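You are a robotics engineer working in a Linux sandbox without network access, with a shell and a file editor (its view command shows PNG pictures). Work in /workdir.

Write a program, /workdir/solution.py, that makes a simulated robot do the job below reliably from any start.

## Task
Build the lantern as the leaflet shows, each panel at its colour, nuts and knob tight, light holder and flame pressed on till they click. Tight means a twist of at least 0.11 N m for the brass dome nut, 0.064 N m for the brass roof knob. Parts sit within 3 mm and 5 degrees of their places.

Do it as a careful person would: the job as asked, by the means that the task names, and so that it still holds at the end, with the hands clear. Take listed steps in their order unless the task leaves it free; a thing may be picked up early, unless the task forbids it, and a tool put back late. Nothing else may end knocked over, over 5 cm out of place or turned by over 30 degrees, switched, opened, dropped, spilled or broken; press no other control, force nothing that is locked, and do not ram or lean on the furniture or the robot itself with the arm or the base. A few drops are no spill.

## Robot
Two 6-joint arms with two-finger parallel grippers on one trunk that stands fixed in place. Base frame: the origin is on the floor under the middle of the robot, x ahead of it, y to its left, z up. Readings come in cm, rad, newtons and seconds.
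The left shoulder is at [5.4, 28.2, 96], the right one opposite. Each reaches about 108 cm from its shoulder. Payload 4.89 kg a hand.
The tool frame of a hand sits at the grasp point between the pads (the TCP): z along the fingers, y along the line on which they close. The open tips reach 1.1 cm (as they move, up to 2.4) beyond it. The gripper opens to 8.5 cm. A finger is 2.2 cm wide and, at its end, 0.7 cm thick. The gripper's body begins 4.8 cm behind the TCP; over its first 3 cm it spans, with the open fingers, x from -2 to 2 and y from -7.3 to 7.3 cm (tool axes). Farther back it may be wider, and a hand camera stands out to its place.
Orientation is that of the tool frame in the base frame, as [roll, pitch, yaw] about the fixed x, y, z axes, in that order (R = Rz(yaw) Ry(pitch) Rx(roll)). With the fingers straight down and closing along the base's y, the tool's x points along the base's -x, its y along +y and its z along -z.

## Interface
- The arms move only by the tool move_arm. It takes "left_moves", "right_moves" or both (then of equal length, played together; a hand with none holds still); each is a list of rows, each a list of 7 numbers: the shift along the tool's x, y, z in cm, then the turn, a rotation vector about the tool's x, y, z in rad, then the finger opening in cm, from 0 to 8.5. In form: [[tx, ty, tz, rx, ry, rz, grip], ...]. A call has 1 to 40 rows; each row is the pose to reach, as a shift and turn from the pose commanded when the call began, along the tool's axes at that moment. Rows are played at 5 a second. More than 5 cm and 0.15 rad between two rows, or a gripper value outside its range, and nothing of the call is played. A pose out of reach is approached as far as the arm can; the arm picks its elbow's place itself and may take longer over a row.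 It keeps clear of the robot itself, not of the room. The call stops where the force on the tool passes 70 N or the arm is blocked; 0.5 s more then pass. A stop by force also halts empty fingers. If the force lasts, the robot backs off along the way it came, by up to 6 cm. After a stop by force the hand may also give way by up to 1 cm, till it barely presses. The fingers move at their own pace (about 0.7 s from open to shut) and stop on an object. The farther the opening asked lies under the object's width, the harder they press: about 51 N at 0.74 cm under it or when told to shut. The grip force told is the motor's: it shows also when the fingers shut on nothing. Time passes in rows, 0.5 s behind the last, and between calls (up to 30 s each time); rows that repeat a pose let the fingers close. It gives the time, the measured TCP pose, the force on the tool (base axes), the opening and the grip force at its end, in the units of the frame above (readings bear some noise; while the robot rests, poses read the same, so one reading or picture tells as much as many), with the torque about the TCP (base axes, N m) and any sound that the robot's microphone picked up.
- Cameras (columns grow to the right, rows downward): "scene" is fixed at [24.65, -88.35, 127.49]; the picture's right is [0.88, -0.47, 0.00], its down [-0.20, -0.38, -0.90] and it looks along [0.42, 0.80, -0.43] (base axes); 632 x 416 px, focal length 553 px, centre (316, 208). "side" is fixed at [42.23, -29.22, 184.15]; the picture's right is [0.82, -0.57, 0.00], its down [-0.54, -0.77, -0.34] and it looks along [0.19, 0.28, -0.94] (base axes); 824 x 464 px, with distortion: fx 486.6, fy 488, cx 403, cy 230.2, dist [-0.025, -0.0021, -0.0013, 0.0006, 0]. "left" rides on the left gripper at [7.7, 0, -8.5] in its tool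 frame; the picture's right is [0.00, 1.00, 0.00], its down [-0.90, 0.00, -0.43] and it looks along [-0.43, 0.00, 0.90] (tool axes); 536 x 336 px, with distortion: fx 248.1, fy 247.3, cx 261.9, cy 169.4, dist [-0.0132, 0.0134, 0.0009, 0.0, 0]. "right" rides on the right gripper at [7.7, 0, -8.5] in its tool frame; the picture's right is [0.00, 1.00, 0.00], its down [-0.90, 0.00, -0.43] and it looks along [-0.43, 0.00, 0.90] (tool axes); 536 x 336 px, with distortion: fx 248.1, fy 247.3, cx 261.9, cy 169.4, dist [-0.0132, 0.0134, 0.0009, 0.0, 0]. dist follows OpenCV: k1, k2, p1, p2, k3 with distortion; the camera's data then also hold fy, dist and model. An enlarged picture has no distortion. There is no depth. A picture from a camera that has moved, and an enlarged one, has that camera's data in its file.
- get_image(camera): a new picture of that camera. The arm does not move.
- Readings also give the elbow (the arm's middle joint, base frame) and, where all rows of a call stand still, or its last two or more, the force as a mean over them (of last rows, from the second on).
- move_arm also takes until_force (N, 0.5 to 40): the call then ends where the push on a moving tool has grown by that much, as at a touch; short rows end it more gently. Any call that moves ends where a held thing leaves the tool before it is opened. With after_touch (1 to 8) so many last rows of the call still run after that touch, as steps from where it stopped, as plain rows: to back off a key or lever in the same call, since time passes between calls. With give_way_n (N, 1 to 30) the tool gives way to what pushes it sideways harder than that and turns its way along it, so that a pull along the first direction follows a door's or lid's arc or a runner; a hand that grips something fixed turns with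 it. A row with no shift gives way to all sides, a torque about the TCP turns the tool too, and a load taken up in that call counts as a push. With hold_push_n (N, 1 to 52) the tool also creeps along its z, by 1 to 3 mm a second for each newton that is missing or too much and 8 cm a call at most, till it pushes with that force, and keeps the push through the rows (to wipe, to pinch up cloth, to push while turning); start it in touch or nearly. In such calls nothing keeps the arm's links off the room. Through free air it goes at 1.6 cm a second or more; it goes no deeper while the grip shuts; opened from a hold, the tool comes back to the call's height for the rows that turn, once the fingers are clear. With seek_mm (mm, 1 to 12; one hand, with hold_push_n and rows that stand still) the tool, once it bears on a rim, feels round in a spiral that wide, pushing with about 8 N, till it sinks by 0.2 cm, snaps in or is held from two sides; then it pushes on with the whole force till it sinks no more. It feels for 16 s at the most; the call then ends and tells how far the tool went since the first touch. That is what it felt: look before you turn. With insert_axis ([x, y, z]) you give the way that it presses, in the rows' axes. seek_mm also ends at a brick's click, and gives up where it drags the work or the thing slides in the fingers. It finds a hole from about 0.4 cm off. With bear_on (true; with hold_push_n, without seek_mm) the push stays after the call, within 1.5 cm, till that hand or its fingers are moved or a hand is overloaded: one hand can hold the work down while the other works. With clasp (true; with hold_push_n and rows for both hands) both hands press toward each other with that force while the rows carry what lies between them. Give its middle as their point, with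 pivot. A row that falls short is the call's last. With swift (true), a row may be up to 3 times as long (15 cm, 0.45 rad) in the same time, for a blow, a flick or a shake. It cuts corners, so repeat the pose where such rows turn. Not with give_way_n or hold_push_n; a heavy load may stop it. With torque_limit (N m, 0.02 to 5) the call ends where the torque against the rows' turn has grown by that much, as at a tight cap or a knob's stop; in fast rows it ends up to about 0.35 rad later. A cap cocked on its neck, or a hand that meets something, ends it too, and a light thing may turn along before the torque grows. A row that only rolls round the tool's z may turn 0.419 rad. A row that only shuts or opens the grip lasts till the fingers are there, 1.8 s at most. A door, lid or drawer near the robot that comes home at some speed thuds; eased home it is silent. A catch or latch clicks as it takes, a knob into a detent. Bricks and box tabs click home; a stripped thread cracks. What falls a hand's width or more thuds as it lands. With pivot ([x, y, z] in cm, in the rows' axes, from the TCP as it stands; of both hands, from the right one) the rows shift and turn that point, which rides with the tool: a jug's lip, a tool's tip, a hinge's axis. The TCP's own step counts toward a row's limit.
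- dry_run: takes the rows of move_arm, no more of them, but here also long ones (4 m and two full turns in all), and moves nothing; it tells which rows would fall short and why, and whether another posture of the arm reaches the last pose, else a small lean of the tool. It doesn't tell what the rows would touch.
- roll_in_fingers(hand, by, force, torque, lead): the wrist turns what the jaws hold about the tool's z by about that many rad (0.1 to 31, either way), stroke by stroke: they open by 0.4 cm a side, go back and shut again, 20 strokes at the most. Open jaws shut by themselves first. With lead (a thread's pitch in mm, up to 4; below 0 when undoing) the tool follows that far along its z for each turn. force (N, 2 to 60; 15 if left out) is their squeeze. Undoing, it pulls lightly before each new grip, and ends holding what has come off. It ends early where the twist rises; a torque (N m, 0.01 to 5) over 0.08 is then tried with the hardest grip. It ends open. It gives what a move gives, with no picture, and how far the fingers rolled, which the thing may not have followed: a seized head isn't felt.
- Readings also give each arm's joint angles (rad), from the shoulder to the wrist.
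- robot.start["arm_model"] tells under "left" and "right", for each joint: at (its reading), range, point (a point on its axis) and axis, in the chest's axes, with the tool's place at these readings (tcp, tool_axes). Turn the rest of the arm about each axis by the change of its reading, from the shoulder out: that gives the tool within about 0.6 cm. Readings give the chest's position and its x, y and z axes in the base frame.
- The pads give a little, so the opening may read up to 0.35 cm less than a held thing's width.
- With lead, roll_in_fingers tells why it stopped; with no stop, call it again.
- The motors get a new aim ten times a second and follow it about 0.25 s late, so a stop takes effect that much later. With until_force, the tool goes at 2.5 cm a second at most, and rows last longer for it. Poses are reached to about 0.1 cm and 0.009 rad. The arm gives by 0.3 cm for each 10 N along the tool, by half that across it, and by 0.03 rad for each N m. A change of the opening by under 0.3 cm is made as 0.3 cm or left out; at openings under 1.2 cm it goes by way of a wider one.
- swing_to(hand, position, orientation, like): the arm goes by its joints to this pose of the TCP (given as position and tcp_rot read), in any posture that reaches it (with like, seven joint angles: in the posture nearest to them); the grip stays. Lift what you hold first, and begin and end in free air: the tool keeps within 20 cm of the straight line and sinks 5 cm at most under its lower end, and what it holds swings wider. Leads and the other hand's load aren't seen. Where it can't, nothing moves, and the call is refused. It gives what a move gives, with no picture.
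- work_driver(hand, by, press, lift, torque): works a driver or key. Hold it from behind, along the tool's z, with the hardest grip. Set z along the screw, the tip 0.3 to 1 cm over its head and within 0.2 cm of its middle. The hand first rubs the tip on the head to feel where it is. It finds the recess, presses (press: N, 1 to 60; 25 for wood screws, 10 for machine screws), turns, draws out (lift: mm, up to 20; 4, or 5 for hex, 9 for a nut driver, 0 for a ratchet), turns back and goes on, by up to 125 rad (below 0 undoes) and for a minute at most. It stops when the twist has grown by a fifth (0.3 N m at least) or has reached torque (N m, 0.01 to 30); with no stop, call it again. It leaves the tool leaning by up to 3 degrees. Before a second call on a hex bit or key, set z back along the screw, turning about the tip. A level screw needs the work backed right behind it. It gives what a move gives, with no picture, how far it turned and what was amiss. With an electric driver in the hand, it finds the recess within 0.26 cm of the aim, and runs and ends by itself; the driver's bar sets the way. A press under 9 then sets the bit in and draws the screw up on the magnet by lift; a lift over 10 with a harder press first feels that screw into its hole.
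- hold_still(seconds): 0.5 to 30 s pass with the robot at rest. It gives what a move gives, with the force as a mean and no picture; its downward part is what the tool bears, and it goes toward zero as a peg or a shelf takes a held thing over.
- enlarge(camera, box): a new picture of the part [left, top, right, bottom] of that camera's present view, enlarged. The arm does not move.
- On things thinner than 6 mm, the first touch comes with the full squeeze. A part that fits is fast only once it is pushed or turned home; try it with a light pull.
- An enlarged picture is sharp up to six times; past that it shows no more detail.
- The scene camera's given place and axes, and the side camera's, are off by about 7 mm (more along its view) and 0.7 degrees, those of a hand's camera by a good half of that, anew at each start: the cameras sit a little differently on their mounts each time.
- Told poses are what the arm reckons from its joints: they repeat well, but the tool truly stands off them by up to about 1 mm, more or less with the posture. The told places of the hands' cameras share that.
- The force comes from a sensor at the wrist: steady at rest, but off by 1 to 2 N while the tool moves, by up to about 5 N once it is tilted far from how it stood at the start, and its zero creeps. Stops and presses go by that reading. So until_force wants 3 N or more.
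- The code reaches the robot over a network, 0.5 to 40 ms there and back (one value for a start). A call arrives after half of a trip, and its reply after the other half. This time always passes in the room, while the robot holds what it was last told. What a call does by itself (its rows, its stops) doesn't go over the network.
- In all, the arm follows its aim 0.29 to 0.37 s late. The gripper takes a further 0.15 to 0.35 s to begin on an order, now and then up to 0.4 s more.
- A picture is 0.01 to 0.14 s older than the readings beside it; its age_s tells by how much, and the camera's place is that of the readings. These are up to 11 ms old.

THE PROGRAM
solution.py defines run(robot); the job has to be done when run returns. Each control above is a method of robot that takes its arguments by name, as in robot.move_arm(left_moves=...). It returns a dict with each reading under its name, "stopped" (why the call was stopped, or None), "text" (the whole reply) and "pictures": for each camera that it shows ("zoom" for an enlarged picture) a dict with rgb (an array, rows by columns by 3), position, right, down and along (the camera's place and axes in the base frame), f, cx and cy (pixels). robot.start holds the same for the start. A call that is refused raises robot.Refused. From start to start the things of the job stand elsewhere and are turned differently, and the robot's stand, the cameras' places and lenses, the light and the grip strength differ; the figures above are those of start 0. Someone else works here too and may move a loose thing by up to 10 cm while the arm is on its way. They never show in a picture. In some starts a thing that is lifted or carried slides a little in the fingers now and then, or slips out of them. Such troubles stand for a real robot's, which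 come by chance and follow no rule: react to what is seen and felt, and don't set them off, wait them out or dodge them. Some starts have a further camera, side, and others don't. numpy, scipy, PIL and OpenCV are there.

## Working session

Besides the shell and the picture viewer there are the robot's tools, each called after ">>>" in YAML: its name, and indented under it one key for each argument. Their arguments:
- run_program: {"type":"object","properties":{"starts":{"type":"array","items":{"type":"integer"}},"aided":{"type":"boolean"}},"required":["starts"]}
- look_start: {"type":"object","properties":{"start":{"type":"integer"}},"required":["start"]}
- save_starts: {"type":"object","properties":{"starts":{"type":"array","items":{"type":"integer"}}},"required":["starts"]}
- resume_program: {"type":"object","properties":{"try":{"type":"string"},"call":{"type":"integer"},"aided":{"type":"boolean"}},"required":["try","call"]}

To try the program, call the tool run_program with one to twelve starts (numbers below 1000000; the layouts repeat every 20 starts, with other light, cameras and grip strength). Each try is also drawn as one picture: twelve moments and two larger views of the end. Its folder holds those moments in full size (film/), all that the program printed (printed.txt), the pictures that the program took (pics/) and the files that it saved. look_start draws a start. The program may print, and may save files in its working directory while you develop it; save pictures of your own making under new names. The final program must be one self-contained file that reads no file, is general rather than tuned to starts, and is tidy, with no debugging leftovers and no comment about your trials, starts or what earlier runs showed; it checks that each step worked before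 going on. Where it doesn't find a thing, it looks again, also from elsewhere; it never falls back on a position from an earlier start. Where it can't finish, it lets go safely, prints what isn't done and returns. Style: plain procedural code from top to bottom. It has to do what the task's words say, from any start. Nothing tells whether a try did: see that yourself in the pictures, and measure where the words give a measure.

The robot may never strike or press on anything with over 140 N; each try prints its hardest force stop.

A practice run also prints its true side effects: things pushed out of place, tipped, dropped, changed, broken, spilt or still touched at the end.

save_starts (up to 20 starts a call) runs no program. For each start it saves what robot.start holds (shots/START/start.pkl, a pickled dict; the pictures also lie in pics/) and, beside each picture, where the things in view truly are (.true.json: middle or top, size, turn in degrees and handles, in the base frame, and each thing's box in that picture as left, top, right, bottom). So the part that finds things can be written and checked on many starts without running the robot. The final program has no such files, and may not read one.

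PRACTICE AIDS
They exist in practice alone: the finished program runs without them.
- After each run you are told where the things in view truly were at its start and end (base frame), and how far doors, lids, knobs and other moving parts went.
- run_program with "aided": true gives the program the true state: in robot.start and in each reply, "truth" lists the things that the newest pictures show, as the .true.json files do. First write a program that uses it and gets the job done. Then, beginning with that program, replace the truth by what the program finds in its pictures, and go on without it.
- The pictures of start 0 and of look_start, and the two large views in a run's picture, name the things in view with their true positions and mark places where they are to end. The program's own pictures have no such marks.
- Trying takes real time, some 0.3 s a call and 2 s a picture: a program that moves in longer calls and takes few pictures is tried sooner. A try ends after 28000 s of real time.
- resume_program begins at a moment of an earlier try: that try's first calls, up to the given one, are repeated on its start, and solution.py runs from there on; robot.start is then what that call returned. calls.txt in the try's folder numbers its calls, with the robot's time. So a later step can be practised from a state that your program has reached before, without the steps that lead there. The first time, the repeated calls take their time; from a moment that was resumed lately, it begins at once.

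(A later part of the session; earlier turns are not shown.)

```bash
cd /workdir && cat src/steps.py
```

```text
# ---------------------------------------------------------------- the lantern

POST_TOP = BASE_FLOOR + POST_HEIGHT
FRAME_TOP = POST_TOP + 1.0
ROOF_FOOT = FRAME_TOP - 0.74


def on_base(z, xy=(0, 0, 0), yaw=0.0):
    return S['base'] @ frame(xy + z * UP, rz(yaw))


def post_place(a, z=BASE_FLOOR):
    """Pose of the post that is turned by a on the base, so that its grooves face its neighbours."""
    return on_base(z, rz(a) @ (-5, 5, 0), a)


def all_round(T, turns):
    return [T @ M for M in standing(turns)]


def record(kind, T):
    S['done'].append(kind)
    S['built'] += [apply(inv(S['base']) @ T, piece) for piece in pieces_of(kind)]


def sight(wanted):
    """Measures things on the lantern, given as (kind, expected pose, point to look at, radius), from opposite sides.

    Returns their poses, with None for what is not there.
    """
    over = np.mean([point for _, _, point, _ in wanted], 0)
    ahead = bearing(over - S['shoulder', 'right'])
    views = []
    for yaw in sorted((ahead + 1.4, ahead - 1.7), key=lambda a: abs(wrap(a - bearing(-S['aim', 'right'][:3, 0])))):
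        travel('right', above('right', raised(down(over, yaw), 6)), grip=None if S['held', 'right'] else 8.5)
        views.append([look('right', point, radius) for _, _, point, radius in wanted])
    found = []
    for (kind, T, _, _), pair in zip(wanted, zip(*views)):
        share, T = measure(kind, T, list(pair), FIRM if kind != 'post' else (0.3, 0.3, 0.15, 0.004, 0.004, 0.08))
        found.append(None if share < 0.33 else by_notches(T, pair) if kind == 'post' else T)
    return found


def sight_part(kind, T):
    if kind == 'post':
        return sight([(kind, T, apply(T, POST_HEIGHT * UP), 2.2)])[0]
    return sight([(kind, T, middle(kind, T), size_of(kind) + 0.6)])[0]


def needed(T, kind):
    if T is None:
        raise Trouble('the %s on the lantern is not to be seen' % kind)
    return T


def sight_posts(turns):
    return [needed(T, 'post') for T in sight([('post', T, apply(T, POST_HEIGHT * UP), 2.2) for T in map(post_place, turns)])]


def sight_rods(corners):
    tops = [on_base(ROD_TOP, c) for c in corners]
    return [needed(T, 'rod')[:3, 3] for T in sight([('rod', T, T[:3, 3], 1.5) for T in tops])]


def landmark():
    """The part that shows best where the lantern stands, and its height."""
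    return ('frame', POST_TOP) if 'frame' in S['done'] else ('base', 0.0)


def find_lantern():
    """Measures anew where the lantern stands. Returns how far it has moved."""
    (kind, z), before = landmark(), S['base']
    T = sight_part(kind, on_base(z))
    if T is None:
        T = locate('right', 'base')[0] @ frame(z * UP)
    S['base'] = frame(vec(*T[:2, 3], before[2, 3]), rz(bearing(T[:3, 0])))
    return max(norm(apply(S['base'], c) - apply(before, c)) for c in CORNERS)


def seems_unmoved():
    kind, z = landmark()
    share, T = measure(kind, on_base(z), [look('right', on_base(z)[:3, 3], 10)], FIRM)
    return share > 0.3 and norm((T - on_base(z))[:2, 3]) < 0.3


def is_there(kind, T, leeway=0.33):
    """Looks whether the part that last left the fingers sits at T."""
    P = None if S['last'] is None or S['held', 'right'] else sight_part(kind, T)
    if P is None:
        return False
    miss = middle(kind, P) - middle(kind, T)
    square = kind not in ('post', 'frame', 'roof') or abs(wrap(bearing(P[:3, 0]) - bearing(T[:3, 0]))) < 0.3
    return square and norm(miss[:2]) < 0.45 and abs(miss[2]) < leeway and P[2, 2] > 0.997


def handiest(poses):
    """Of these tool poses, the one that leaves the hand and the wrist the most room."""
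    tall = tall_things()
    poses = [G for G in poses if reachable('right', G)]
    if not poses:
        raise Trouble('the hand cannot get to the place on the lantern')
    return min(poses, key=lambda G: abs(posture('right', G)[2]) - 0.3 * posture('right', G)[0] - 3 * min(hand_room(G, tall), 2.5))


def hover(goals):
    """Brings the load to whichever of these poses suits the hand best. Returns the tool's pose."""
    H = check_hold('right')
    G = handiest([T @ inv(H) for T in goals])
    travel('right', raised(G, 1.0))
    if S['held', 'right'][0] != 'frame' and not seems_unmoved():
        if find_lantern() > 0.3:
            raise Trouble('the lantern has been moved')
        travel('right', raised(G, 1.0))
    G = G @ H @ inv(check_hold('right'))
    go('right', raised(G, 0.5))
    lower('right', 0.5)
    return G


def ring(radius, count):
    return [radius * level(2 * np.pi * k / count) for k in range(count)]


AROUND = [np.zeros(3)] + ring(0.16, 6) + ring(0.3, 10)


def enter(G, depth, offsets=AROUND):
    """Lowers the load from G by depth. Where it lands on a rim, it tries again a little to the side."""
    for offset in offsets:
        settle('right', frame(offset) @ G)
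        if lower('right', S['aim', 'right'][2, 3] - G[2, 3] + depth, 3.0, 0.12) < 0.2:
            return
        go('right', frame(offset) @ G)
    raise Trouble('the %s does not go in' % S['held', 'right'][0])


def seat(T, inward=0.0):
    """Lowers the load until it rests, which should be at the height of T. If it stops short, it is wiggled."""
    kind, H = S['held', 'right']

    def left():
        return (tcp('right') @ H)[2, 3] - T[2, 3]

    if left() > 2.0:
        lower('right', left() - 1.5, 8.0, 0.45)
    towards = inward * unit((S['base'][:3, 3] - tcp('right')[:3, 3]) * (1, 1, 0) + 1e-9)
    for twist in (0.0, 0.04, -0.08, 0.04):
        play('right', [shifted(S['aim', 'right'], np.r_[towards + 0.1 * UP, 0, 0, twist * (kind == 'post')])] * 2)
        lower('right', left() + 0.6, 5.0, 0.15)
        if left() < 0.25:
            break
    if not -0.6 < left() < 1.3:
        raise Trouble('the %s does not go down to its place' % kind)


def leave(kind, T):
    let_go('right')
    if not is_there(kind, T):
        raise Trouble('the %s does not sit at its place' % kind)


def press(T, width, pushes):
    """Presses on the point T with the fingertips, harder and harder, till it clicks. Returns how far above T they end."""
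    G = handiest([T @ tips_at((0, 0, 0), a, 0, width) @ frame((0, 0 if width else 0.35, 0)) for a in SIDES.values()])
    travel('right', raised(G, 2.0), grip=width)
    settle('right', raised(G, 2.0))
    high = lower('right', S['aim', 'right'][2, 3] - G[2, 3] + 0.6, 5.0, 0.15) - 0.6
    for push in pushes:
        if high > -0.4 and not S['clicked']:
            yielding = frame(0.015 * force('right') * (1, 1, 0)) @ S['aim', 'right']
            play('right', [yielding] * 10, hold_push_n=push)
    high = tcp('right')[2, 3] - G[2, 3]
    ease('right')
    go('right', raised(S['aim', 'right'], 2.0))
    return high


def click_home(kind, T, top, width):
    if not -0.4 < press(raised(T, top), width, (12, 22, 32, 42, 52)) < (0.4 if S['clicked'] else 0.1):
        raise Trouble('the %s does not click home' % kind)
    record(kind, T)


def put_holder():
    if not is_there('holder', on_base(BASE_FLOOR + 0.1)):
        find_lantern()
        fetch('holder')
        S['clicked'] = False
        enter(hover(all_round(on_base(2.8), 24)), 0.75)
        lower('right', 0.8, 4.0, 0.15)
        let_go('right')
    click_home('holder', on_base(BASE_FLOOR), 1.38, 3.5)


def draw_near():
    """Slides the lantern, by the holder, as far as it takes for the right hand to reach over all four rods."""
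    tops = [down(on_base(ROD_TOP + 12.5, c)[:3, 3]) for c in CORNERS]
    way = next((d for d in np.arange(0, 9, 0.5) if all(posture('right', frame((-d, 0, 0)) @ T)[0] > 0.7 for T in tops)), 9)
    if way > 0.5:
        width, height = GRIPS['holder']
        G = handiest([on_base(BASE_FLOOR) @ tips_at(height * UP, a, 0, width) for a in SIDES.values()])
        travel('right', raised(G, 2.0), grip=width + 1.2)
        if lower('right', 2.0) > 0.3:
            raise Trouble('something is in the way of the fingers at the holder')
        set_fingers('right', 0.0)
        go('right', frame((-way, 0, 0)) @ S['aim', 'right'], step=0.4)
        S['base'] = frame((-way, 0, 0)) @ S['base']
        set_fingers('right', width + 1.2)
        find_lantern()


def put_light():
    if not is_there('light', on_base(2.3)):
        T = flatten(needed(sight_part('holder', on_base(BASE_FLOOR)), 'holder'))
        fetch('light')
        enter(hover(all_round(raised(T, 1.8), 24)), 0.95)
        lower('right', 0.9, 4.0, 0.15)
        leave('light', on_base(2.3))
    record('light', on_base(2.3))


def put_flame():
    T = flatten(needed(sight_part('light', on_base(2.3)), 'light'))
    if not is_there('flame', on_base(4.78)):
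        fetch('flame')
        S['clicked'] = False
        enter(hover(all_round(raised(T, 3.45), 24)), 0.85)
        lower('right', 0.7, 4.0, 0.15)
        let_go('right')
    click_home('flame', frame(vec(*T[:2, 3], on_base(4.68)[2, 3]), S['base'][:3, :3]), 2.6, 0.0)


def put_post(a):
    if not is_there('post', post_place(a)):
        T = post_place(a)
        T[:3, 3] = sight_rods([rz(a) @ (-5, 5, 0)])[0] + 0.4 * UP
        fetch('post', [T])
        enter(hover([T]), 1.2)
        seat(post_place(a), 0.05)
        leave('post', post_place(a))
    record('post', post_place(a))


def put_panel(colour):
    a = SIDES[colour]
    place = on_base(BASE_FLOOR, 5 * level(a), a)
    if S['last'] is None or S['held', 'right'] or norm((S['last'] - place)[:2, 3]) > 0.5:
        posts = sight_posts((a - QUARTER, a + np.pi))
        ends = apply(posts[0], (0.85, 0, POST_HEIGHT)), apply(posts[1], (0, -0.85, POST_HEIGHT))
        T = frame((ends[0] + ends[1]) / 2 + 0.4 * UP, rz(bearing(ends[0] - ends[1]) - QUARTER))
        hand_over(colour, T)
        offsets = [(0, 0, 0), (0.07, 0, 0), (-0.07, 0, 0), (0, 0.12, 0), (0, -0.12, 0), (0.14, 0, 0), (-0.14, 0, 0)]
        enter(hover([T]), 1.2, offsets @ T[:3, :3].T)
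        seat(place)
        let_go('right')
    S['clicked'] = False
    if abs(press(raised(place, PANEL_HEIGHT), 0.0, (10,))) > 0.33:
        S['last'] = None
        raise Trouble('the %s panel does not sit at its place' % colour)
    record(colour, place)


def square_posts():
    """Turns back any post that the panels have twisted, holding it by the strip of its top that is outside them."""
    for _ in range(3):
        find_lantern()
        posts = zip(SIDES.values(), sight_posts(SIDES.values()))
        twisted = [(a, T) for a, T in posts if abs(wrap(bearing(T[:3, 0]) - bearing(post_place(a)[:3, 0]))) > 0.045]
        if not twisted:
            return
        for a, T in twisted:
            square = frame(T[:3, 3], post_place(a)[:3, :3])
            G = handiest([square @ tips_at((*xy, POST_HEIGHT - 1.0), yaw + b, 0, 2.2)
                          for xy, yaw in (((0, 1.55), QUARTER), ((-1.55, 0), 0)) for b in (0, np.pi)])
            travel('right', raised(G, 3.5), grip=3.0)
            settle('right', raised(G, 3.5))
            if lower('right', 3.5) < 0.3:
                set_fingers('right', 2.0)
                set_fingers('right', 3.0)


def put_frame():
    if not is_there('frame', on_base(POST_TOP)):
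        tops = np.array(sight_rods(CORNERS))
        arms = (tops - tops.mean(0)) @ (1, 1j, 0) / (np.array(CORNERS) @ (1, 1j, 0))
        goals = all_round(frame(tops.mean(0) + 0.4 * UP, rz(np.angle(arms.mean()))), 4)
        fetch('frame', goals)
        enter(hover(goals), 1.2)
        seat(on_base(POST_TOP))
        leave('frame', on_base(POST_TOP))
    record('frame', on_base(POST_TOP))


def screw_on(kind, T, top, torque):
    """Sets a nut or knob on the thread that ends at top, and turns it down to T until it is tight."""
    if is_there(kind, raised(T, 0.25), 0.5):
        width, height = GRIPS[kind]
        G = handiest(all_round(frame(vec(*top[:2], T[2, 3])) @ tips_at((height + 0.25) * UP, 0, 0, width), 12))
        travel('right', raised(G, 2.5), grip=width + 1.2)
        lower('right', 2.5)
    else:
        S['last'] = None
        fetch(kind)
        settle('right', hover(all_round(frame(top + 0.4 * UP), 12)))
        lower('right', 1.6, 3.0, 0.1)
        part_with('right')
    for _ in range(4):
        reply = note(S['robot'].roll_in_fingers(hand='right', by=31, force=15, torque=torque, lead=0.8))
        S['aim', 'right'], S['grip', 'right'] = tcp('right'), opening('right')
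        if reply['stopped']:
            break
    if 'torque asked for' not in (reply['stopped'] or '') or not is_there(kind, T):
        raise Trouble('the %s does not go tight' % kind)
    record(kind, T)


def put_nut(corner):
    screw_on('nut', on_base(FRAME_TOP, corner), sight_rods([corner])[0], 0.16)


def put_roof():
    if not is_there('roof', on_base(ROOF_FOOT)):
        goals = all_round(raised(flatten(needed(sight_part('frame', on_base(POST_TOP)), 'frame')), 1.4), 4)
        fetch('roof', goals)
        enter(hover(goals), 0.95)
        seat(on_base(ROOF_FOOT))
        leave('roof', on_base(ROOF_FOOT))
    record('roof', on_base(ROOF_FOOT))


def put_knob():
    T = flatten(needed(sight_part('roof', on_base(ROOF_FOOT)), 'roof'))
    screw_on('knob', on_base(ROOF_FOOT + 3.96), T[:3, 3] + 4.85 * UP, 0.1)


# ---------------------------------------------------------------- the job

def back_off():
    """Takes the hands out of the way; each opens unless it carries something."""
    for hand in ('right', 'left'):
        if not S['held', hand] and S['grip', hand] < opening(hand) + 0.1:
            set_fingers(hand, min(8.5, opening(hand) + 1.2))
        rise(hand)
    park('left')


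def persist(step, *arguments):
    """Does a step. When it goes wrong, the hands back off, the lantern is measured anew and the step begins again."""
    S['last'], trouble = None, None
    for _ in range(6):
        try:
            if trouble:
                back_off()
                if 'leaflet' in S:
                    find_lantern()
            return step(*arguments)
        except (Trouble, S['robot'].Refused) as error:
            trouble = str(error)
    raise Trouble(trouble)


def get_bearings():
    park('left')
    S['base'] = calibrate('right', 'base')
    S['leaflet'] = S['base'][:3, 3] + (14.5, 0, 0)
    park('right')
    calibrate('left', 'post')
    park('left')


def stand_clear():
    """Puts down whatever a hand still holds, and takes both hands away from the lantern."""
    for hand in ('left', 'right'):
        if S['held', hand]:
            set_down(hand)
        park(hand)


JOB = [('finding the base', get_bearings), ('light holder', put_holder), ('drawing the base near', draw_near),
       ('tea light', put_light), ('flame', put_flame),
       *[('post', put_post, a) for a in (-QUARTER, np.pi, 0.0, QUARTER)],
       *[(colour + ' panel', put_panel, colour) for colour in ('green', 'pink', 'yellow', 'blue')],
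       ('squaring the posts', square_posts), ('top frame', put_frame),
       *[('nut', put_nut, CORNERS[k]) for k in (0, 3, 1, 2)], ('roof', put_roof), ('knob', put_knob)]


def run(robot):
    begin(robot)
    S.update(built=[], done=[], roof=[], pins=[])
    for number, (_, step, *arguments) in enumerate(JOB):
        try:
            persist(step, *arguments)
        except Trouble as trouble:
            print('Stopped: %s. Not done: %s.' % (trouble, ', '.join(name for name, *_ in JOB[number:])))
            break
    else:
        print('The lantern is built.')
    try:
        persist(stand_clear)
    except Trouble as trouble:
        print('The hands could not be taken away: %s.' % trouble)
```

```bash
cd /workdir && cat src/vision.py src/parts.py src/detect.py
```

```text
# ---------------------------------------------------------------- pictures and outline fitting

def as_view(camera, picture):
    axes = np.array([picture['right'], picture['down'], picture['along']], float).T
    told = frame(picture['position'], Rotation.from_matrix(axes).as_matrix())
    return {'camera': camera, 'told': told, 'f': picture['f'], 'centre': vec(picture['cx'], picture['cy']) - 0.5,
            'rgb': np.asarray(picture['rgb'], np.float32)}


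def look(hand, target=None, radius=None, past_load=True):
    """A picture from a hand's camera: all of its view, or enlarged to show this radius round the target."""
    lens = S['lens', hand]
    height, width = lens['rgb'].shape[:2]
    window = [0, 0, width, height]
    if target is not None:
        q = apply(inv(tcp(hand) @ S['mount', hand] @ S['fix', hand]), target)
        half = np.clip(radius * lens['f'] / max(q[2], 1.0), height / 12, height / 2) * vec(width / height, 1)
        middle = np.clip(to_pixels(lens, q), half, (width, height) - half)
        window = [int(round(c)) for c in (*(middle - half), *(middle + half))]
    view = as_view(hand, S['robot'].enlarge(camera=hand, box=window)['pictures']['zoom'])
    view['tool'] = view['told'] @ inv(S['mount', hand])
    hiding = finger_shapes(opening(hand))
    if past_load and S['held', hand]:
        kind, H = S['held', hand]
        hiding += [apply(H, piece) for piece in pieces_of(kind)]
    view['fingers'] = [apply(inv(eye(view)) @ view['tool'], piece) for piece in hiding]
    return view


def eye(view):
    """True pose of the camera that took this view."""
    return view['told'] @ S['fix', view['camera']]


def to_pixels(view, q):
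    return q[..., :2] / np.maximum(q[..., 2:], 0.5) * view['f'] + view['centre']


def project(view, p):
    return to_pixels(view, apply(inv(eye(view)), p))


def on_level(view, uv, z):
    """Where the rays through these pixels meet the level plane at height z."""
    E = eye(view)
    xy = (np.asarray(uv, float) - view['centre']) / view['f']
    ray = np.concatenate([xy, np.ones_like(xy[..., :1])], -1) @ E[:3, :3].T
    return E[:3, 3] + ray * ((z - E[2, 3]) / np.minimum(ray[..., 2:], -1e-3))


HUES = {'wood': (44, 14, 0.11), 'orange': (65, 5, 0.3), 'brass': (75, 11, 0.22), 'yellow': (76, 12, 0.15),
        'green': (115, 28, 0.1), 'pink': (-5, 18, 0.1), 'blue': (-155, 35, 0.08)}     # hue, its spread, least strength


def ramp(x, low, high):
    return np.clip((x - low) / (high - low), 0, 1)


def tints(view):
    """Log brightness and two log colour ratios of each pixel."""
    r, g, b = cv2.split(np.log(cv2.GaussianBlur(view['rgb'], (0, 0), 0.8) + 10))
    return cv2.merge([(r + g + b) / 3, r - g, g - b])


def likeness(view, surface):
    """Two pictures: one in which this kind of surface is higher than its surroundings, and where the colour suits it."""
    if surface not in view:
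        light, u, v = cv2.split(tints(view) - S['grey', view['camera']])
        colour = np.hypot(u, v)
        if surface == 'hole':
            view[surface] = -light, np.ones_like(light)
        elif surface in ('white', 'black'):
            view[surface] = light * (1.2 if surface == 'white' else -2.0), ramp(colour, 0.3, 0.15)
        else:
            hue, width, faint = HUES[surface]
            off = np.abs(wrap(np.degrees(np.arctan2(v, u)) - hue, 360))
            bright = ramp(light + (2 * u + v) / 3, -0.4, -0.05) if surface == 'orange' else 1.0
            view[surface] = [ramp(colour, faint, 2 * faint) * ramp(off, width + min(width, 7), width) * bright] * 2
    return view[surface]


def channel(view, surface):
    """A picture in which the edges of this kind of surface show as steps."""
    if 'edges' not in view:
        r, g, b = cv2.split(cv2.GaussianBlur(view['rgb'], (0, 0), 0.8))
        light = 0.5 * np.log((r + g + b) / 3 + 12)
        warm, gold = (r - b) / (r + b + 16), (g - b) / (g + b + 16)
        view['edges'] = {'black': -light, 'hole': -light, 'wood': warm, 'brass': gold, 'orange': gold,
                         'any': cv2.merge([light, warm, gold])}
    return view['edges'].get(surface, view['edges']['any'])


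def sample(image, uv):
    uv = np.asarray(uv, np.float32)
    return cv2.remap(image, uv[..., 0], uv[..., 1], cv2.INTER_LINEAR, borderMode=cv2.BORDER_REPLICATE)


def hull(uv):
    return cv2.convexHull(uv.astype(np.float32), returnPoints=False)[:, 0]


def inside(polygon, uv, margin):
    edge = np.roll(polygon, -1, 0) - polygon
    normal = np.c_[edge[:, 1], -edge[:, 0]] / (np.linalg.norm(edge, axis=1)[:, None] + 1e-9)
    return (uv @ normal.T - (polygon * normal).sum(1)).max(1) < margin


def outline(view, pieces, covers, T, spacing=4.0):
    """Points, in the part's frame, along the visible outline of convex pieces, with their outward picture normals."""
    def polygon(vertices):
        uv = to_pixels(view, apply(T, vertices))
        order = hull(uv)
        return vertices[order], uv[order], apply(T, vertices[order])[:, 2]

    shapes = [polygon(p) for p in pieces]
    masks = [polygon(p)[1] for p in covers]
    height, width = view['rgb'].shape[:2]
    points, normals = [np.zeros((0, 3))], [np.zeros((0, 2))]
    for i, (P, uv, depth) in enumerate(shapes):
        edge = np.roll(uv, -1, 0) - uv
        length = np.linalg.norm(edge, axis=1) + 1e-9
        end = np.cumsum(length)
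        s = np.arange(spacing / 2, end[-1], max(spacing, end[-1] / 300))
        k = np.searchsorted(end, s)
        t = (1 - (end[k] - s) / length[k])[:, None]
        j = (k + 1) % len(P)
        at = uv[k] + t * edge[k]
        t = t * depth[k, None] / (t * depth[k, None] + (1 - t) * depth[j, None])
        keep = (at > 4).all(1) & (at < (width - 5, height - 5)).all(1)
        for other in masks + [shape[1] for n, shape in enumerate(shapes) if n != i]:
            keep &= ~inside(other, at, 2.0)
        points.append((P[k] + t * (P[j] - P[k]))[keep])
        normals.append((np.c_[edge[k, 1], -edge[k, 0]] / length[k, None])[keep])
    return np.concatenate(points), np.concatenate(normals)


def edge_profiles(view, name, uv, normals, reach):
    """Strength of the step from inside to outside, at each offset along each normal."""
    stride = max(1.0, reach / 14)
    t = np.arange(-np.ceil(reach / stride) - 2, np.ceil(reach / stride) + 3) * stride
    line = uv[:, None] + normals[:, None] * t[None, :, None]
    side = 1.3 * normals[:, None, ::-1] * (1, -1)
    value = sum(sample(channel(view, name), line + k * side) for k in (-1, 0, 1)) / 3
    step = (value[:, :-4] + 2 * value[:, 1:-3] - 2 * value[:, 3:-1] - value[:, 4:]) / 3
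    return t[2:-2], np.linalg.norm(step, axis=2) if step.ndim == 3 else step


def edge_offsets(view, name, uv, normals, reach):
    t, step = edge_profiles(view, name, uv, normals, reach)
    k = np.argmax((np.maximum(step, 0) ** 0.7 * np.exp(-(t / reach) ** 2))[:, 1:-1], 1) + 1
    rows = np.arange(len(k))
    for _ in range(2):
        k = np.clip(k + np.argmax([step[rows, k + d] for d in (-1, 0, 1)], 0) - 1, 1, len(t) - 2)
    a, b, c = (step[rows, k + d] for d in (-1, 0, 1))
    peak = (b >= a) & (b >= c)
    return t[k] + np.clip((a - c) / (2 * np.minimum(a - 2 * b + c, -1e-6)), -0.5, 0.5) * (t[1] - t[0]), b * peak


def fit(model, place, spread, views, reaches=(0.4, 0.25, 0.15, 0.08, 0.05), x=None):
    """Fits parameters x, so that the model at place(x, view), in camera axes, lies on the edges in the views.

    spread is how far each parameter is expected from zero. Returns x and the share of the outline that lies on an edge.
    """
    spread = np.asarray(spread, float)
    x = np.zeros(len(spread)) if x is None else np.array(x, float)
    share = 0.0
    for reach in reaches:
        J, miss, weight, tolerance = [], [], [], []
        for view in views:
            T = place(x, view)
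            nudged = [place(x + 1e-4 * e, view) for e in np.eye(len(x))]
            hands = [apply(inv(T), cover) for cover in view.get('fingers', [])]
            for name, pieces, covers in model:
                P, N = outline(view, pieces, covers + hands, T)
                if len(P) < 3:
                    continue
                q = apply(T, P)
                uv = to_pixels(view, q)
                scale = view['f'] / np.median(q[:, 2])
                offset, strength = edge_offsets(view, name, uv, N, max(3.0, reach * scale))
                J.append(np.stack([((to_pixels(view, apply(M, P)) - uv) * N).sum(1) / 1e-4 for M in nudged], 1) / scale)
                miss.append(offset / scale)
                weight.append(np.clip((strength - 0.02) / 0.08, 0, 1))
                tolerance.append(np.full(len(P), max(0.025, 1.2 / scale)))
        if not J:
            return x, 0.0
        J, miss, weight, tolerance = map(np.concatenate, (J, miss, weight, tolerance))
        dx = np.zeros(len(x))
        for width in np.geomspace(reach, reach / 5, 6):
            w = weight / (1 + ((miss - J @ dx) / np.maximum(width, tolerance / 2)) ** 2) ** 2 / (2 * tolerance) ** 2
            dx = np.linalg.solve(J.T @ (J * w[:, None]) + np.diag(spread ** -2.0), J.T @ (w * miss) - x / spread ** 2)
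        x = x + dx
        share = float(np.mean((np.abs(miss - J @ dx) < tolerance) * np.minimum(1, 3 * weight)))
    return x, share


# ---------------------------------------------------------------- the parts
# A model is a list of (surface, convex pieces, pieces that hide them); z runs up from the part's foot.

TABLE, TRAY = 74.0, 74.6                                    # about where things stand
BASE_FLOOR, ROD_TOP, POST_HEIGHT, PANEL_HEIGHT = 1.8, 15.7, 12.0, 11.9
CORNERS = [vec(5, 5, 0), vec(5, -5, 0), vec(-5, 5, 0), vec(-5, -5, 0)]
SIDES = {'blue': 0.0, 'pink': QUARTER, 'yellow': np.pi, 'green': -QUARTER}      # where each colour's tab faces
RODS = [lathe([(0.3, BASE_FLOOR), (0.3, ROD_TOP)], c, 8) for c in CORNERS]


def turned(piece, a):
    return piece @ rz(a).T


def standing(turns=1, span=2 * np.pi):
    return [frame(R=rz(a)) for a in np.arange(turns) * span / turns]


def lying(model, tilt=0.0, turns=16):
    """Poses of a part on its side, its head raised by tilt."""
    R = rot([0, QUARTER - tilt, 0])
    low = min((piece @ R.T)[:, 2].min() for _, pieces, _ in model for piece in pieces)
    return [T @ frame(-low * UP, R) for T in standing(turns)]


def part_models():
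    tab = np.r_[box((6.22, 7.03), 2.0, (2.25, 2.25)), box((7.03, 7.03), 2.0, (1.5, 1.5))]
    top = (POST_HEIGHT, POST_HEIGHT)
    notches = [box((0.5, 1.3), 0.3, top), box(0.3, (-1.3, -0.5), top)]
    models = {
        'base': [('wood', [box(7, 7, (0.4, 2.22))], RODS)] + [(c, [turned(tab, a)], RODS) for c, a in SIDES.items()],
        'holder': [('brass', [lathe([(2.26, 1.3)])], []), ('hole', [lathe([(0.47, 0.3)], sides=16)], [])],
        'light': [('white', [lathe([(1.9, 0), (1.9, 2.3), (1.82, 2.38)])], [])],
        'flame': [('orange', [lathe([(0.62, 0), (0.62, 0.85), (0.65, 1.25), (0.4, 2.0), (0.05, 2.6)], sides=16)], [])],
        'rod': [('steel', [lathe([(0.26, -1.2), (0.26, -0.06), (0.205, 0)], sides=24)], [lathe([(0.4, -1.5), (0.4, -1.0)], sides=8)])],
        'post': [('wood', [box(1.1, 1.1, (0, POST_HEIGHT))], notches),
                 ('hole', [lathe([(0.32, POST_HEIGHT)], sides=16), box((0.59, 1.1), 0.21, top),
                           box(0.21, (-1.1, -0.59), top)], [box((1, 1.3), 0.4, top), box(0.4, (-1.3, -1), top)])],
        'frame': [('wood', [turned(box((3.19, 7), 7, (0, 1)), a) for a in SIDES.values()], []),
                  ('hole', [lathe([(0.35, 1)], c, 16) for c in CORNERS], [])],
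        'nut': [('brass', [lathe([(0.876, 0), (0.876, 1.15), (0.75, 1.52), (0.4, 1.72), (0.05, 1.8)], sides=24)], [])],
        'roof': [('black', [np.r_[box(3.69, 3.69, (0.74, 0.98)), box(1.18, 1.18, (2.75, 2.75))],
                            box(1.18, 1.18, (2.75, 3.96))], [])],
        'knob': [('brass', [lathe([(0.76, 0), (0.76, 1.06)], sides=24),
                            lathe([(0.7, 1.15), (1.1, 1.5), (1.1, 2.4), (0.9, 2.7), (0.55, 2.85)], sides=24)], [])]}
    models.update({colour: [(colour, [box(0.15, 4.3, (0, PANEL_HEIGHT))], [])] for colour in SIDES})
    return models


MODELS = part_models()
UNSEEN = {'holder': [lathe([(2.25, 0), (2.25, 1.38)])], 'roof': [box(3.1, 3.1, (0, 0.74)), lathe([(0.28, 3.96), (0.28, 4.85)], sides=8)],
          'light': [lathe([(0.25, 2.38), (0.25, 3.05)], sides=8)]}      # pieces whose outline is of no use
RESTS = {'base': standing(36), 'holder': standing(), 'light': standing(), 'post': standing(24),
         'frame': standing(12, QUARTER), 'roof': standing(9, QUARTER),
         'flame': standing() + lying(MODELS['flame'], -0.1), 'nut': standing() + lying(MODELS['nut'], turns=12),
         'knob': standing() + lying(MODELS['knob'], 0.19), **{colour: standing(24, np.pi) for colour in SIDES}}
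GRAIN = {'base': 0.35, 'frame': 0.25, 'roof': 0.3, 'holder': 0.2, 'light': 0.2, 'post': 0.15, 'nut': 0.12, 'knob': 0.12,
         'flame': 0.12, **dict.fromkeys(SIDES, 0.35)}      # the detail at which each part is searched for


def pieces_of(kind):
    return [piece for _, pieces, _ in MODELS[kind] for piece in pieces] + UNSEEN.get(kind, [])


def corners_of(kind):
    return np.concatenate(pieces_of(kind))


def middle(kind, T):
    points = corners_of(kind)
    return apply(T, (points.min(0) + points.max(0)) / 2)


# ---------------------------------------------------------------- finding parts in a picture

def paint(shape, polygons):
    mask = np.zeros(shape, np.uint8)
    for uv in polygons:
        cv2.fillConvexPoly(mask, np.round(uv[hull(uv)] * 8).astype(np.int32), 1, shift=3)
    return mask


def seen(view, points):
    """Pixels of these points, and which of them are in the picture and not behind a finger."""
    if 'open' not in view:
        view['open'] = 1 - paint(view['rgb'].shape[:2], [to_pixels(view, piece) for piece in view['fingers']])
        view['open'][[0, -1]] = view['open'][:, [0, -1]] = 0
    uv = project(view, points)
    return uv, sample(view['open'], np.clip(uv, -9, 9999))


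def ground(centre, half, grain, z):
    """A level grid of points; columns run along x and rows along y."""
    n = int(half / grain)
    x, y = np.meshgrid(*[c + grain * np.arange(-n, n + 1) for c in centre[:2]])
    return np.dstack([x, y, np.full_like(x, z)])


def table_grey(views):
    """The tints of the bare table, which is the lighter of the common greys in front of the robot."""
    values = []
    for view in views:
        uv, valid = seen(view, ground((72, view['told'][1, 3]), 16, 0.5, TABLE))
        values.append(sample(tints(view), uv)[valid > 0])
    values = np.concatenate(values)
    tint = np.zeros(2)
    for spread in (0.2, 0.1, 0.06):
        greys = values[np.linalg.norm(values[:, 1:] - tint, axis=1) < spread]
        tint = np.median(greys[:, 1:], 0)
    return np.float32([np.percentile(greys[:, 0], 75), *tint])


def match(view, kind, rests, half):
    """Scores the part's silhouette in each of these poses, shifted by up to half. Returns the best (score, pose) pairs."""
    grain, lens, centre = GRAIN[kind], eye(view)[:3, 3], middle(kind, rests[-1])
    z = centre[2]

    def flat(piece, T):
        ray = apply(T, piece) - lens
        return (lens[:2] + ray[:, :2] * (z - lens[2]) / np.minimum(ray[:, 2:], -1.0) - centre[:2]) / grain

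    extent = np.concatenate([flat(corners_of(kind), T) for T in rests])
    if np.abs(extent).max() > 150:
        return []
    low, n = np.floor(extent.min(0)) - 6, int(half / grain)
    width, height = (np.ceil(extent.max(0)) + 7 - low).astype(int)
    x, y = np.meshgrid(centre[0] + grain * (low[0] + np.arange(-n, width + n)), centre[1] + grain * (low[1] + np.arange(-n, height + n)))
    uv, valid = seen(view, np.dstack([x, y, np.full_like(x, z)]))
    valid = valid.astype(np.float32)
    maps = []
    for surface, _, _ in MODELS[kind]:
        value, suits = (sample(image, uv) for image in likeness(view, surface))
        maps.append([valid, valid * value, valid * value ** 2, valid * suits])

    def means(planes, mask):
        count, *sums = (cv2.matchTemplate(plane, mask.astype(np.float32), cv2.TM_CCORR) for plane in planes)
        return count / max(mask.sum(), 1), *(total / (count + 1e-3) for total in sums)

    def score(layer, T):
        surface, pieces, _ = MODELS[kind][layer]
        body = paint((height, width), [flat(piece, T) - low for piece in pieces])
        ring = cv2.dilate(body, cv2.getStructuringElement(cv2.MORPH_ELLIPSE, (5, 5) if surface == 'hole' else (9, 9))) - body
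        (in_view, a, a2, suits), (ring_in_view, b, b2) = means(maps[layer], body), means(maps[layer][:3], ring)
        scatter = np.sqrt(np.maximum(2 * (a2 + b2) - (a + b) ** 2, 0) + 0.3 ** 2)
        return (a - b) / scatter * ramp(suits, 0.1, 0.7) * ramp(np.minimum(in_view, ring_in_view), 0.3, 0.85)

    if max(score(0, T).max() for T in rests[::len(rests) // 3 + 2]) < 0.25:
        return []
    scores = [np.mean([score(layer, T) for layer in range(len(maps))], 0) for T in rests]
    best, which = np.max(scores, 0), np.argmax(scores, 0)
    peaks = np.argwhere((best == cv2.dilate(best, np.ones((7, 7), np.uint8))) & (best > 0.3))
    return [(float(best[i, j]), frame(grain * vec(j - n, i - n, 0)) @ rests[which[i, j]]) for i, j in peaks]


def rests_at(kind, p):
    """The ways in which a part can rest with its middle over p."""
    return [frame(p - middle(kind, T) * (1, 1, 0)) @ T for T in RESTS[kind]]


def detect(view, kind, centre, radius):
    """Places within radius of centre where the view seems to show this part, the likeliest first."""
    cell = 8.0 if GRAIN[kind] < 0.2 else 12.0
    cells = ground(centre, radius + cell / 2, cell, {'base': TABLE, 'frame': TRAY + 1}.get(kind, TRAY))
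    found = [f for c in cells[seen(view, cells)[1] > 0] for f in match(view, kind, rests_at(kind, c), cell / 2 + 0.5)]
    kept = []
    for score, T in sorted(found, key=lambda f: -f[0]):
        if all(norm(middle(kind, T) - middle(kind, other)) > 10 * GRAIN[kind] for _, other in kept):
            kept.append((score, T))
    return kept


def measure(kind, guess, views, spread, reaches=(0.4, 0.25, 0.15, 0.08, 0.05)):
    """Refines a part's pose; spread gives the expected shifts and turns about its middle. Returns (share, pose)."""
    pivot = frame(middle(kind, guess))
    rest = inv(pivot) @ guess
    model = [(surface, pieces, covers + S['built'] * (kind == 'base')) for surface, pieces, covers in MODELS[kind]]
    x, share = fit(model, lambda x, view: inv(eye(view)) @ shifted(pivot, x) @ rest, spread, views, reaches)
    return share, shifted(pivot, x) @ rest


def by_notches(T, views):
    """A post's pose, turned by quarters so that its grooves are where its top shows notches."""
    patch, notch = box(0.1, 0.08, (POST_HEIGHT, POST_HEIGHT)), np.zeros(4)
    for view in views:
        spots = np.array([turned(patch + (1.05 if k % 2 else 0.85, 0, 0), k * QUARTER / 2) for k in range(8)])
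        shade = sample(tints(view), project(view, apply(T, spots))).mean(1)
        notch += np.minimum(0.5, np.linalg.norm(shade[::2] - np.median(shade[1::2], 0), axis=1))
    return T @ frame(R=rz(QUARTER * np.argmax(notch + np.roll(notch, 1))))


def agreement(kind, T, views):
    """How well the part's silhouette at T is filled with its colour, and free of it around."""
    return float(np.mean([max([0.0] + [score for score, _ in match(view, kind, [T], GRAIN[kind] * 1.1)]) for view in views]))


def room(view, centre, half, own=None):
    """A function that gives, for points near centre, the distance to anything in the view that is not bare top."""
    grain = half / 80
    grid = ground(centre, half, grain, centre[2])
    uv, valid = seen(view, grid)
    light, u, v = cv2.split(sample(tints(view) - S['grey', view['camera']], uv))
    taken = (np.hypot(u, v) > 0.17) | (light > 0.3) | (valid == 0)
    if own is not None:
        mine = paint(view['open'].shape, [project(view, apply(own[1], piece)) for piece in pieces_of(own[0])])
        taken &= cv2.dilate(sample(mine, uv), np.ones((5, 5), np.uint8)) == 0
    taken = cv2.morphologyEx(taken.astype(np.uint8), cv2.MORPH_OPEN, np.ones((2, 2), np.uint8))
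    unseen = S['pins'] + S['roof'] * (not own or own[0] != 'roof')              # these are too grey to show
    taken |= paint(taken.shape, [(piece - grid[0, 0])[:, :2] / grain for piece in unseen])
    distance = cv2.distanceTransform(1 - taken, cv2.DIST_L2, 5) - cv2.distanceTransform(taken, cv2.DIST_L2, 5)
    return lambda points: grain * sample(distance, (points[None, :, :2] - grid[0, 0, :2]) / grain)[0]
```

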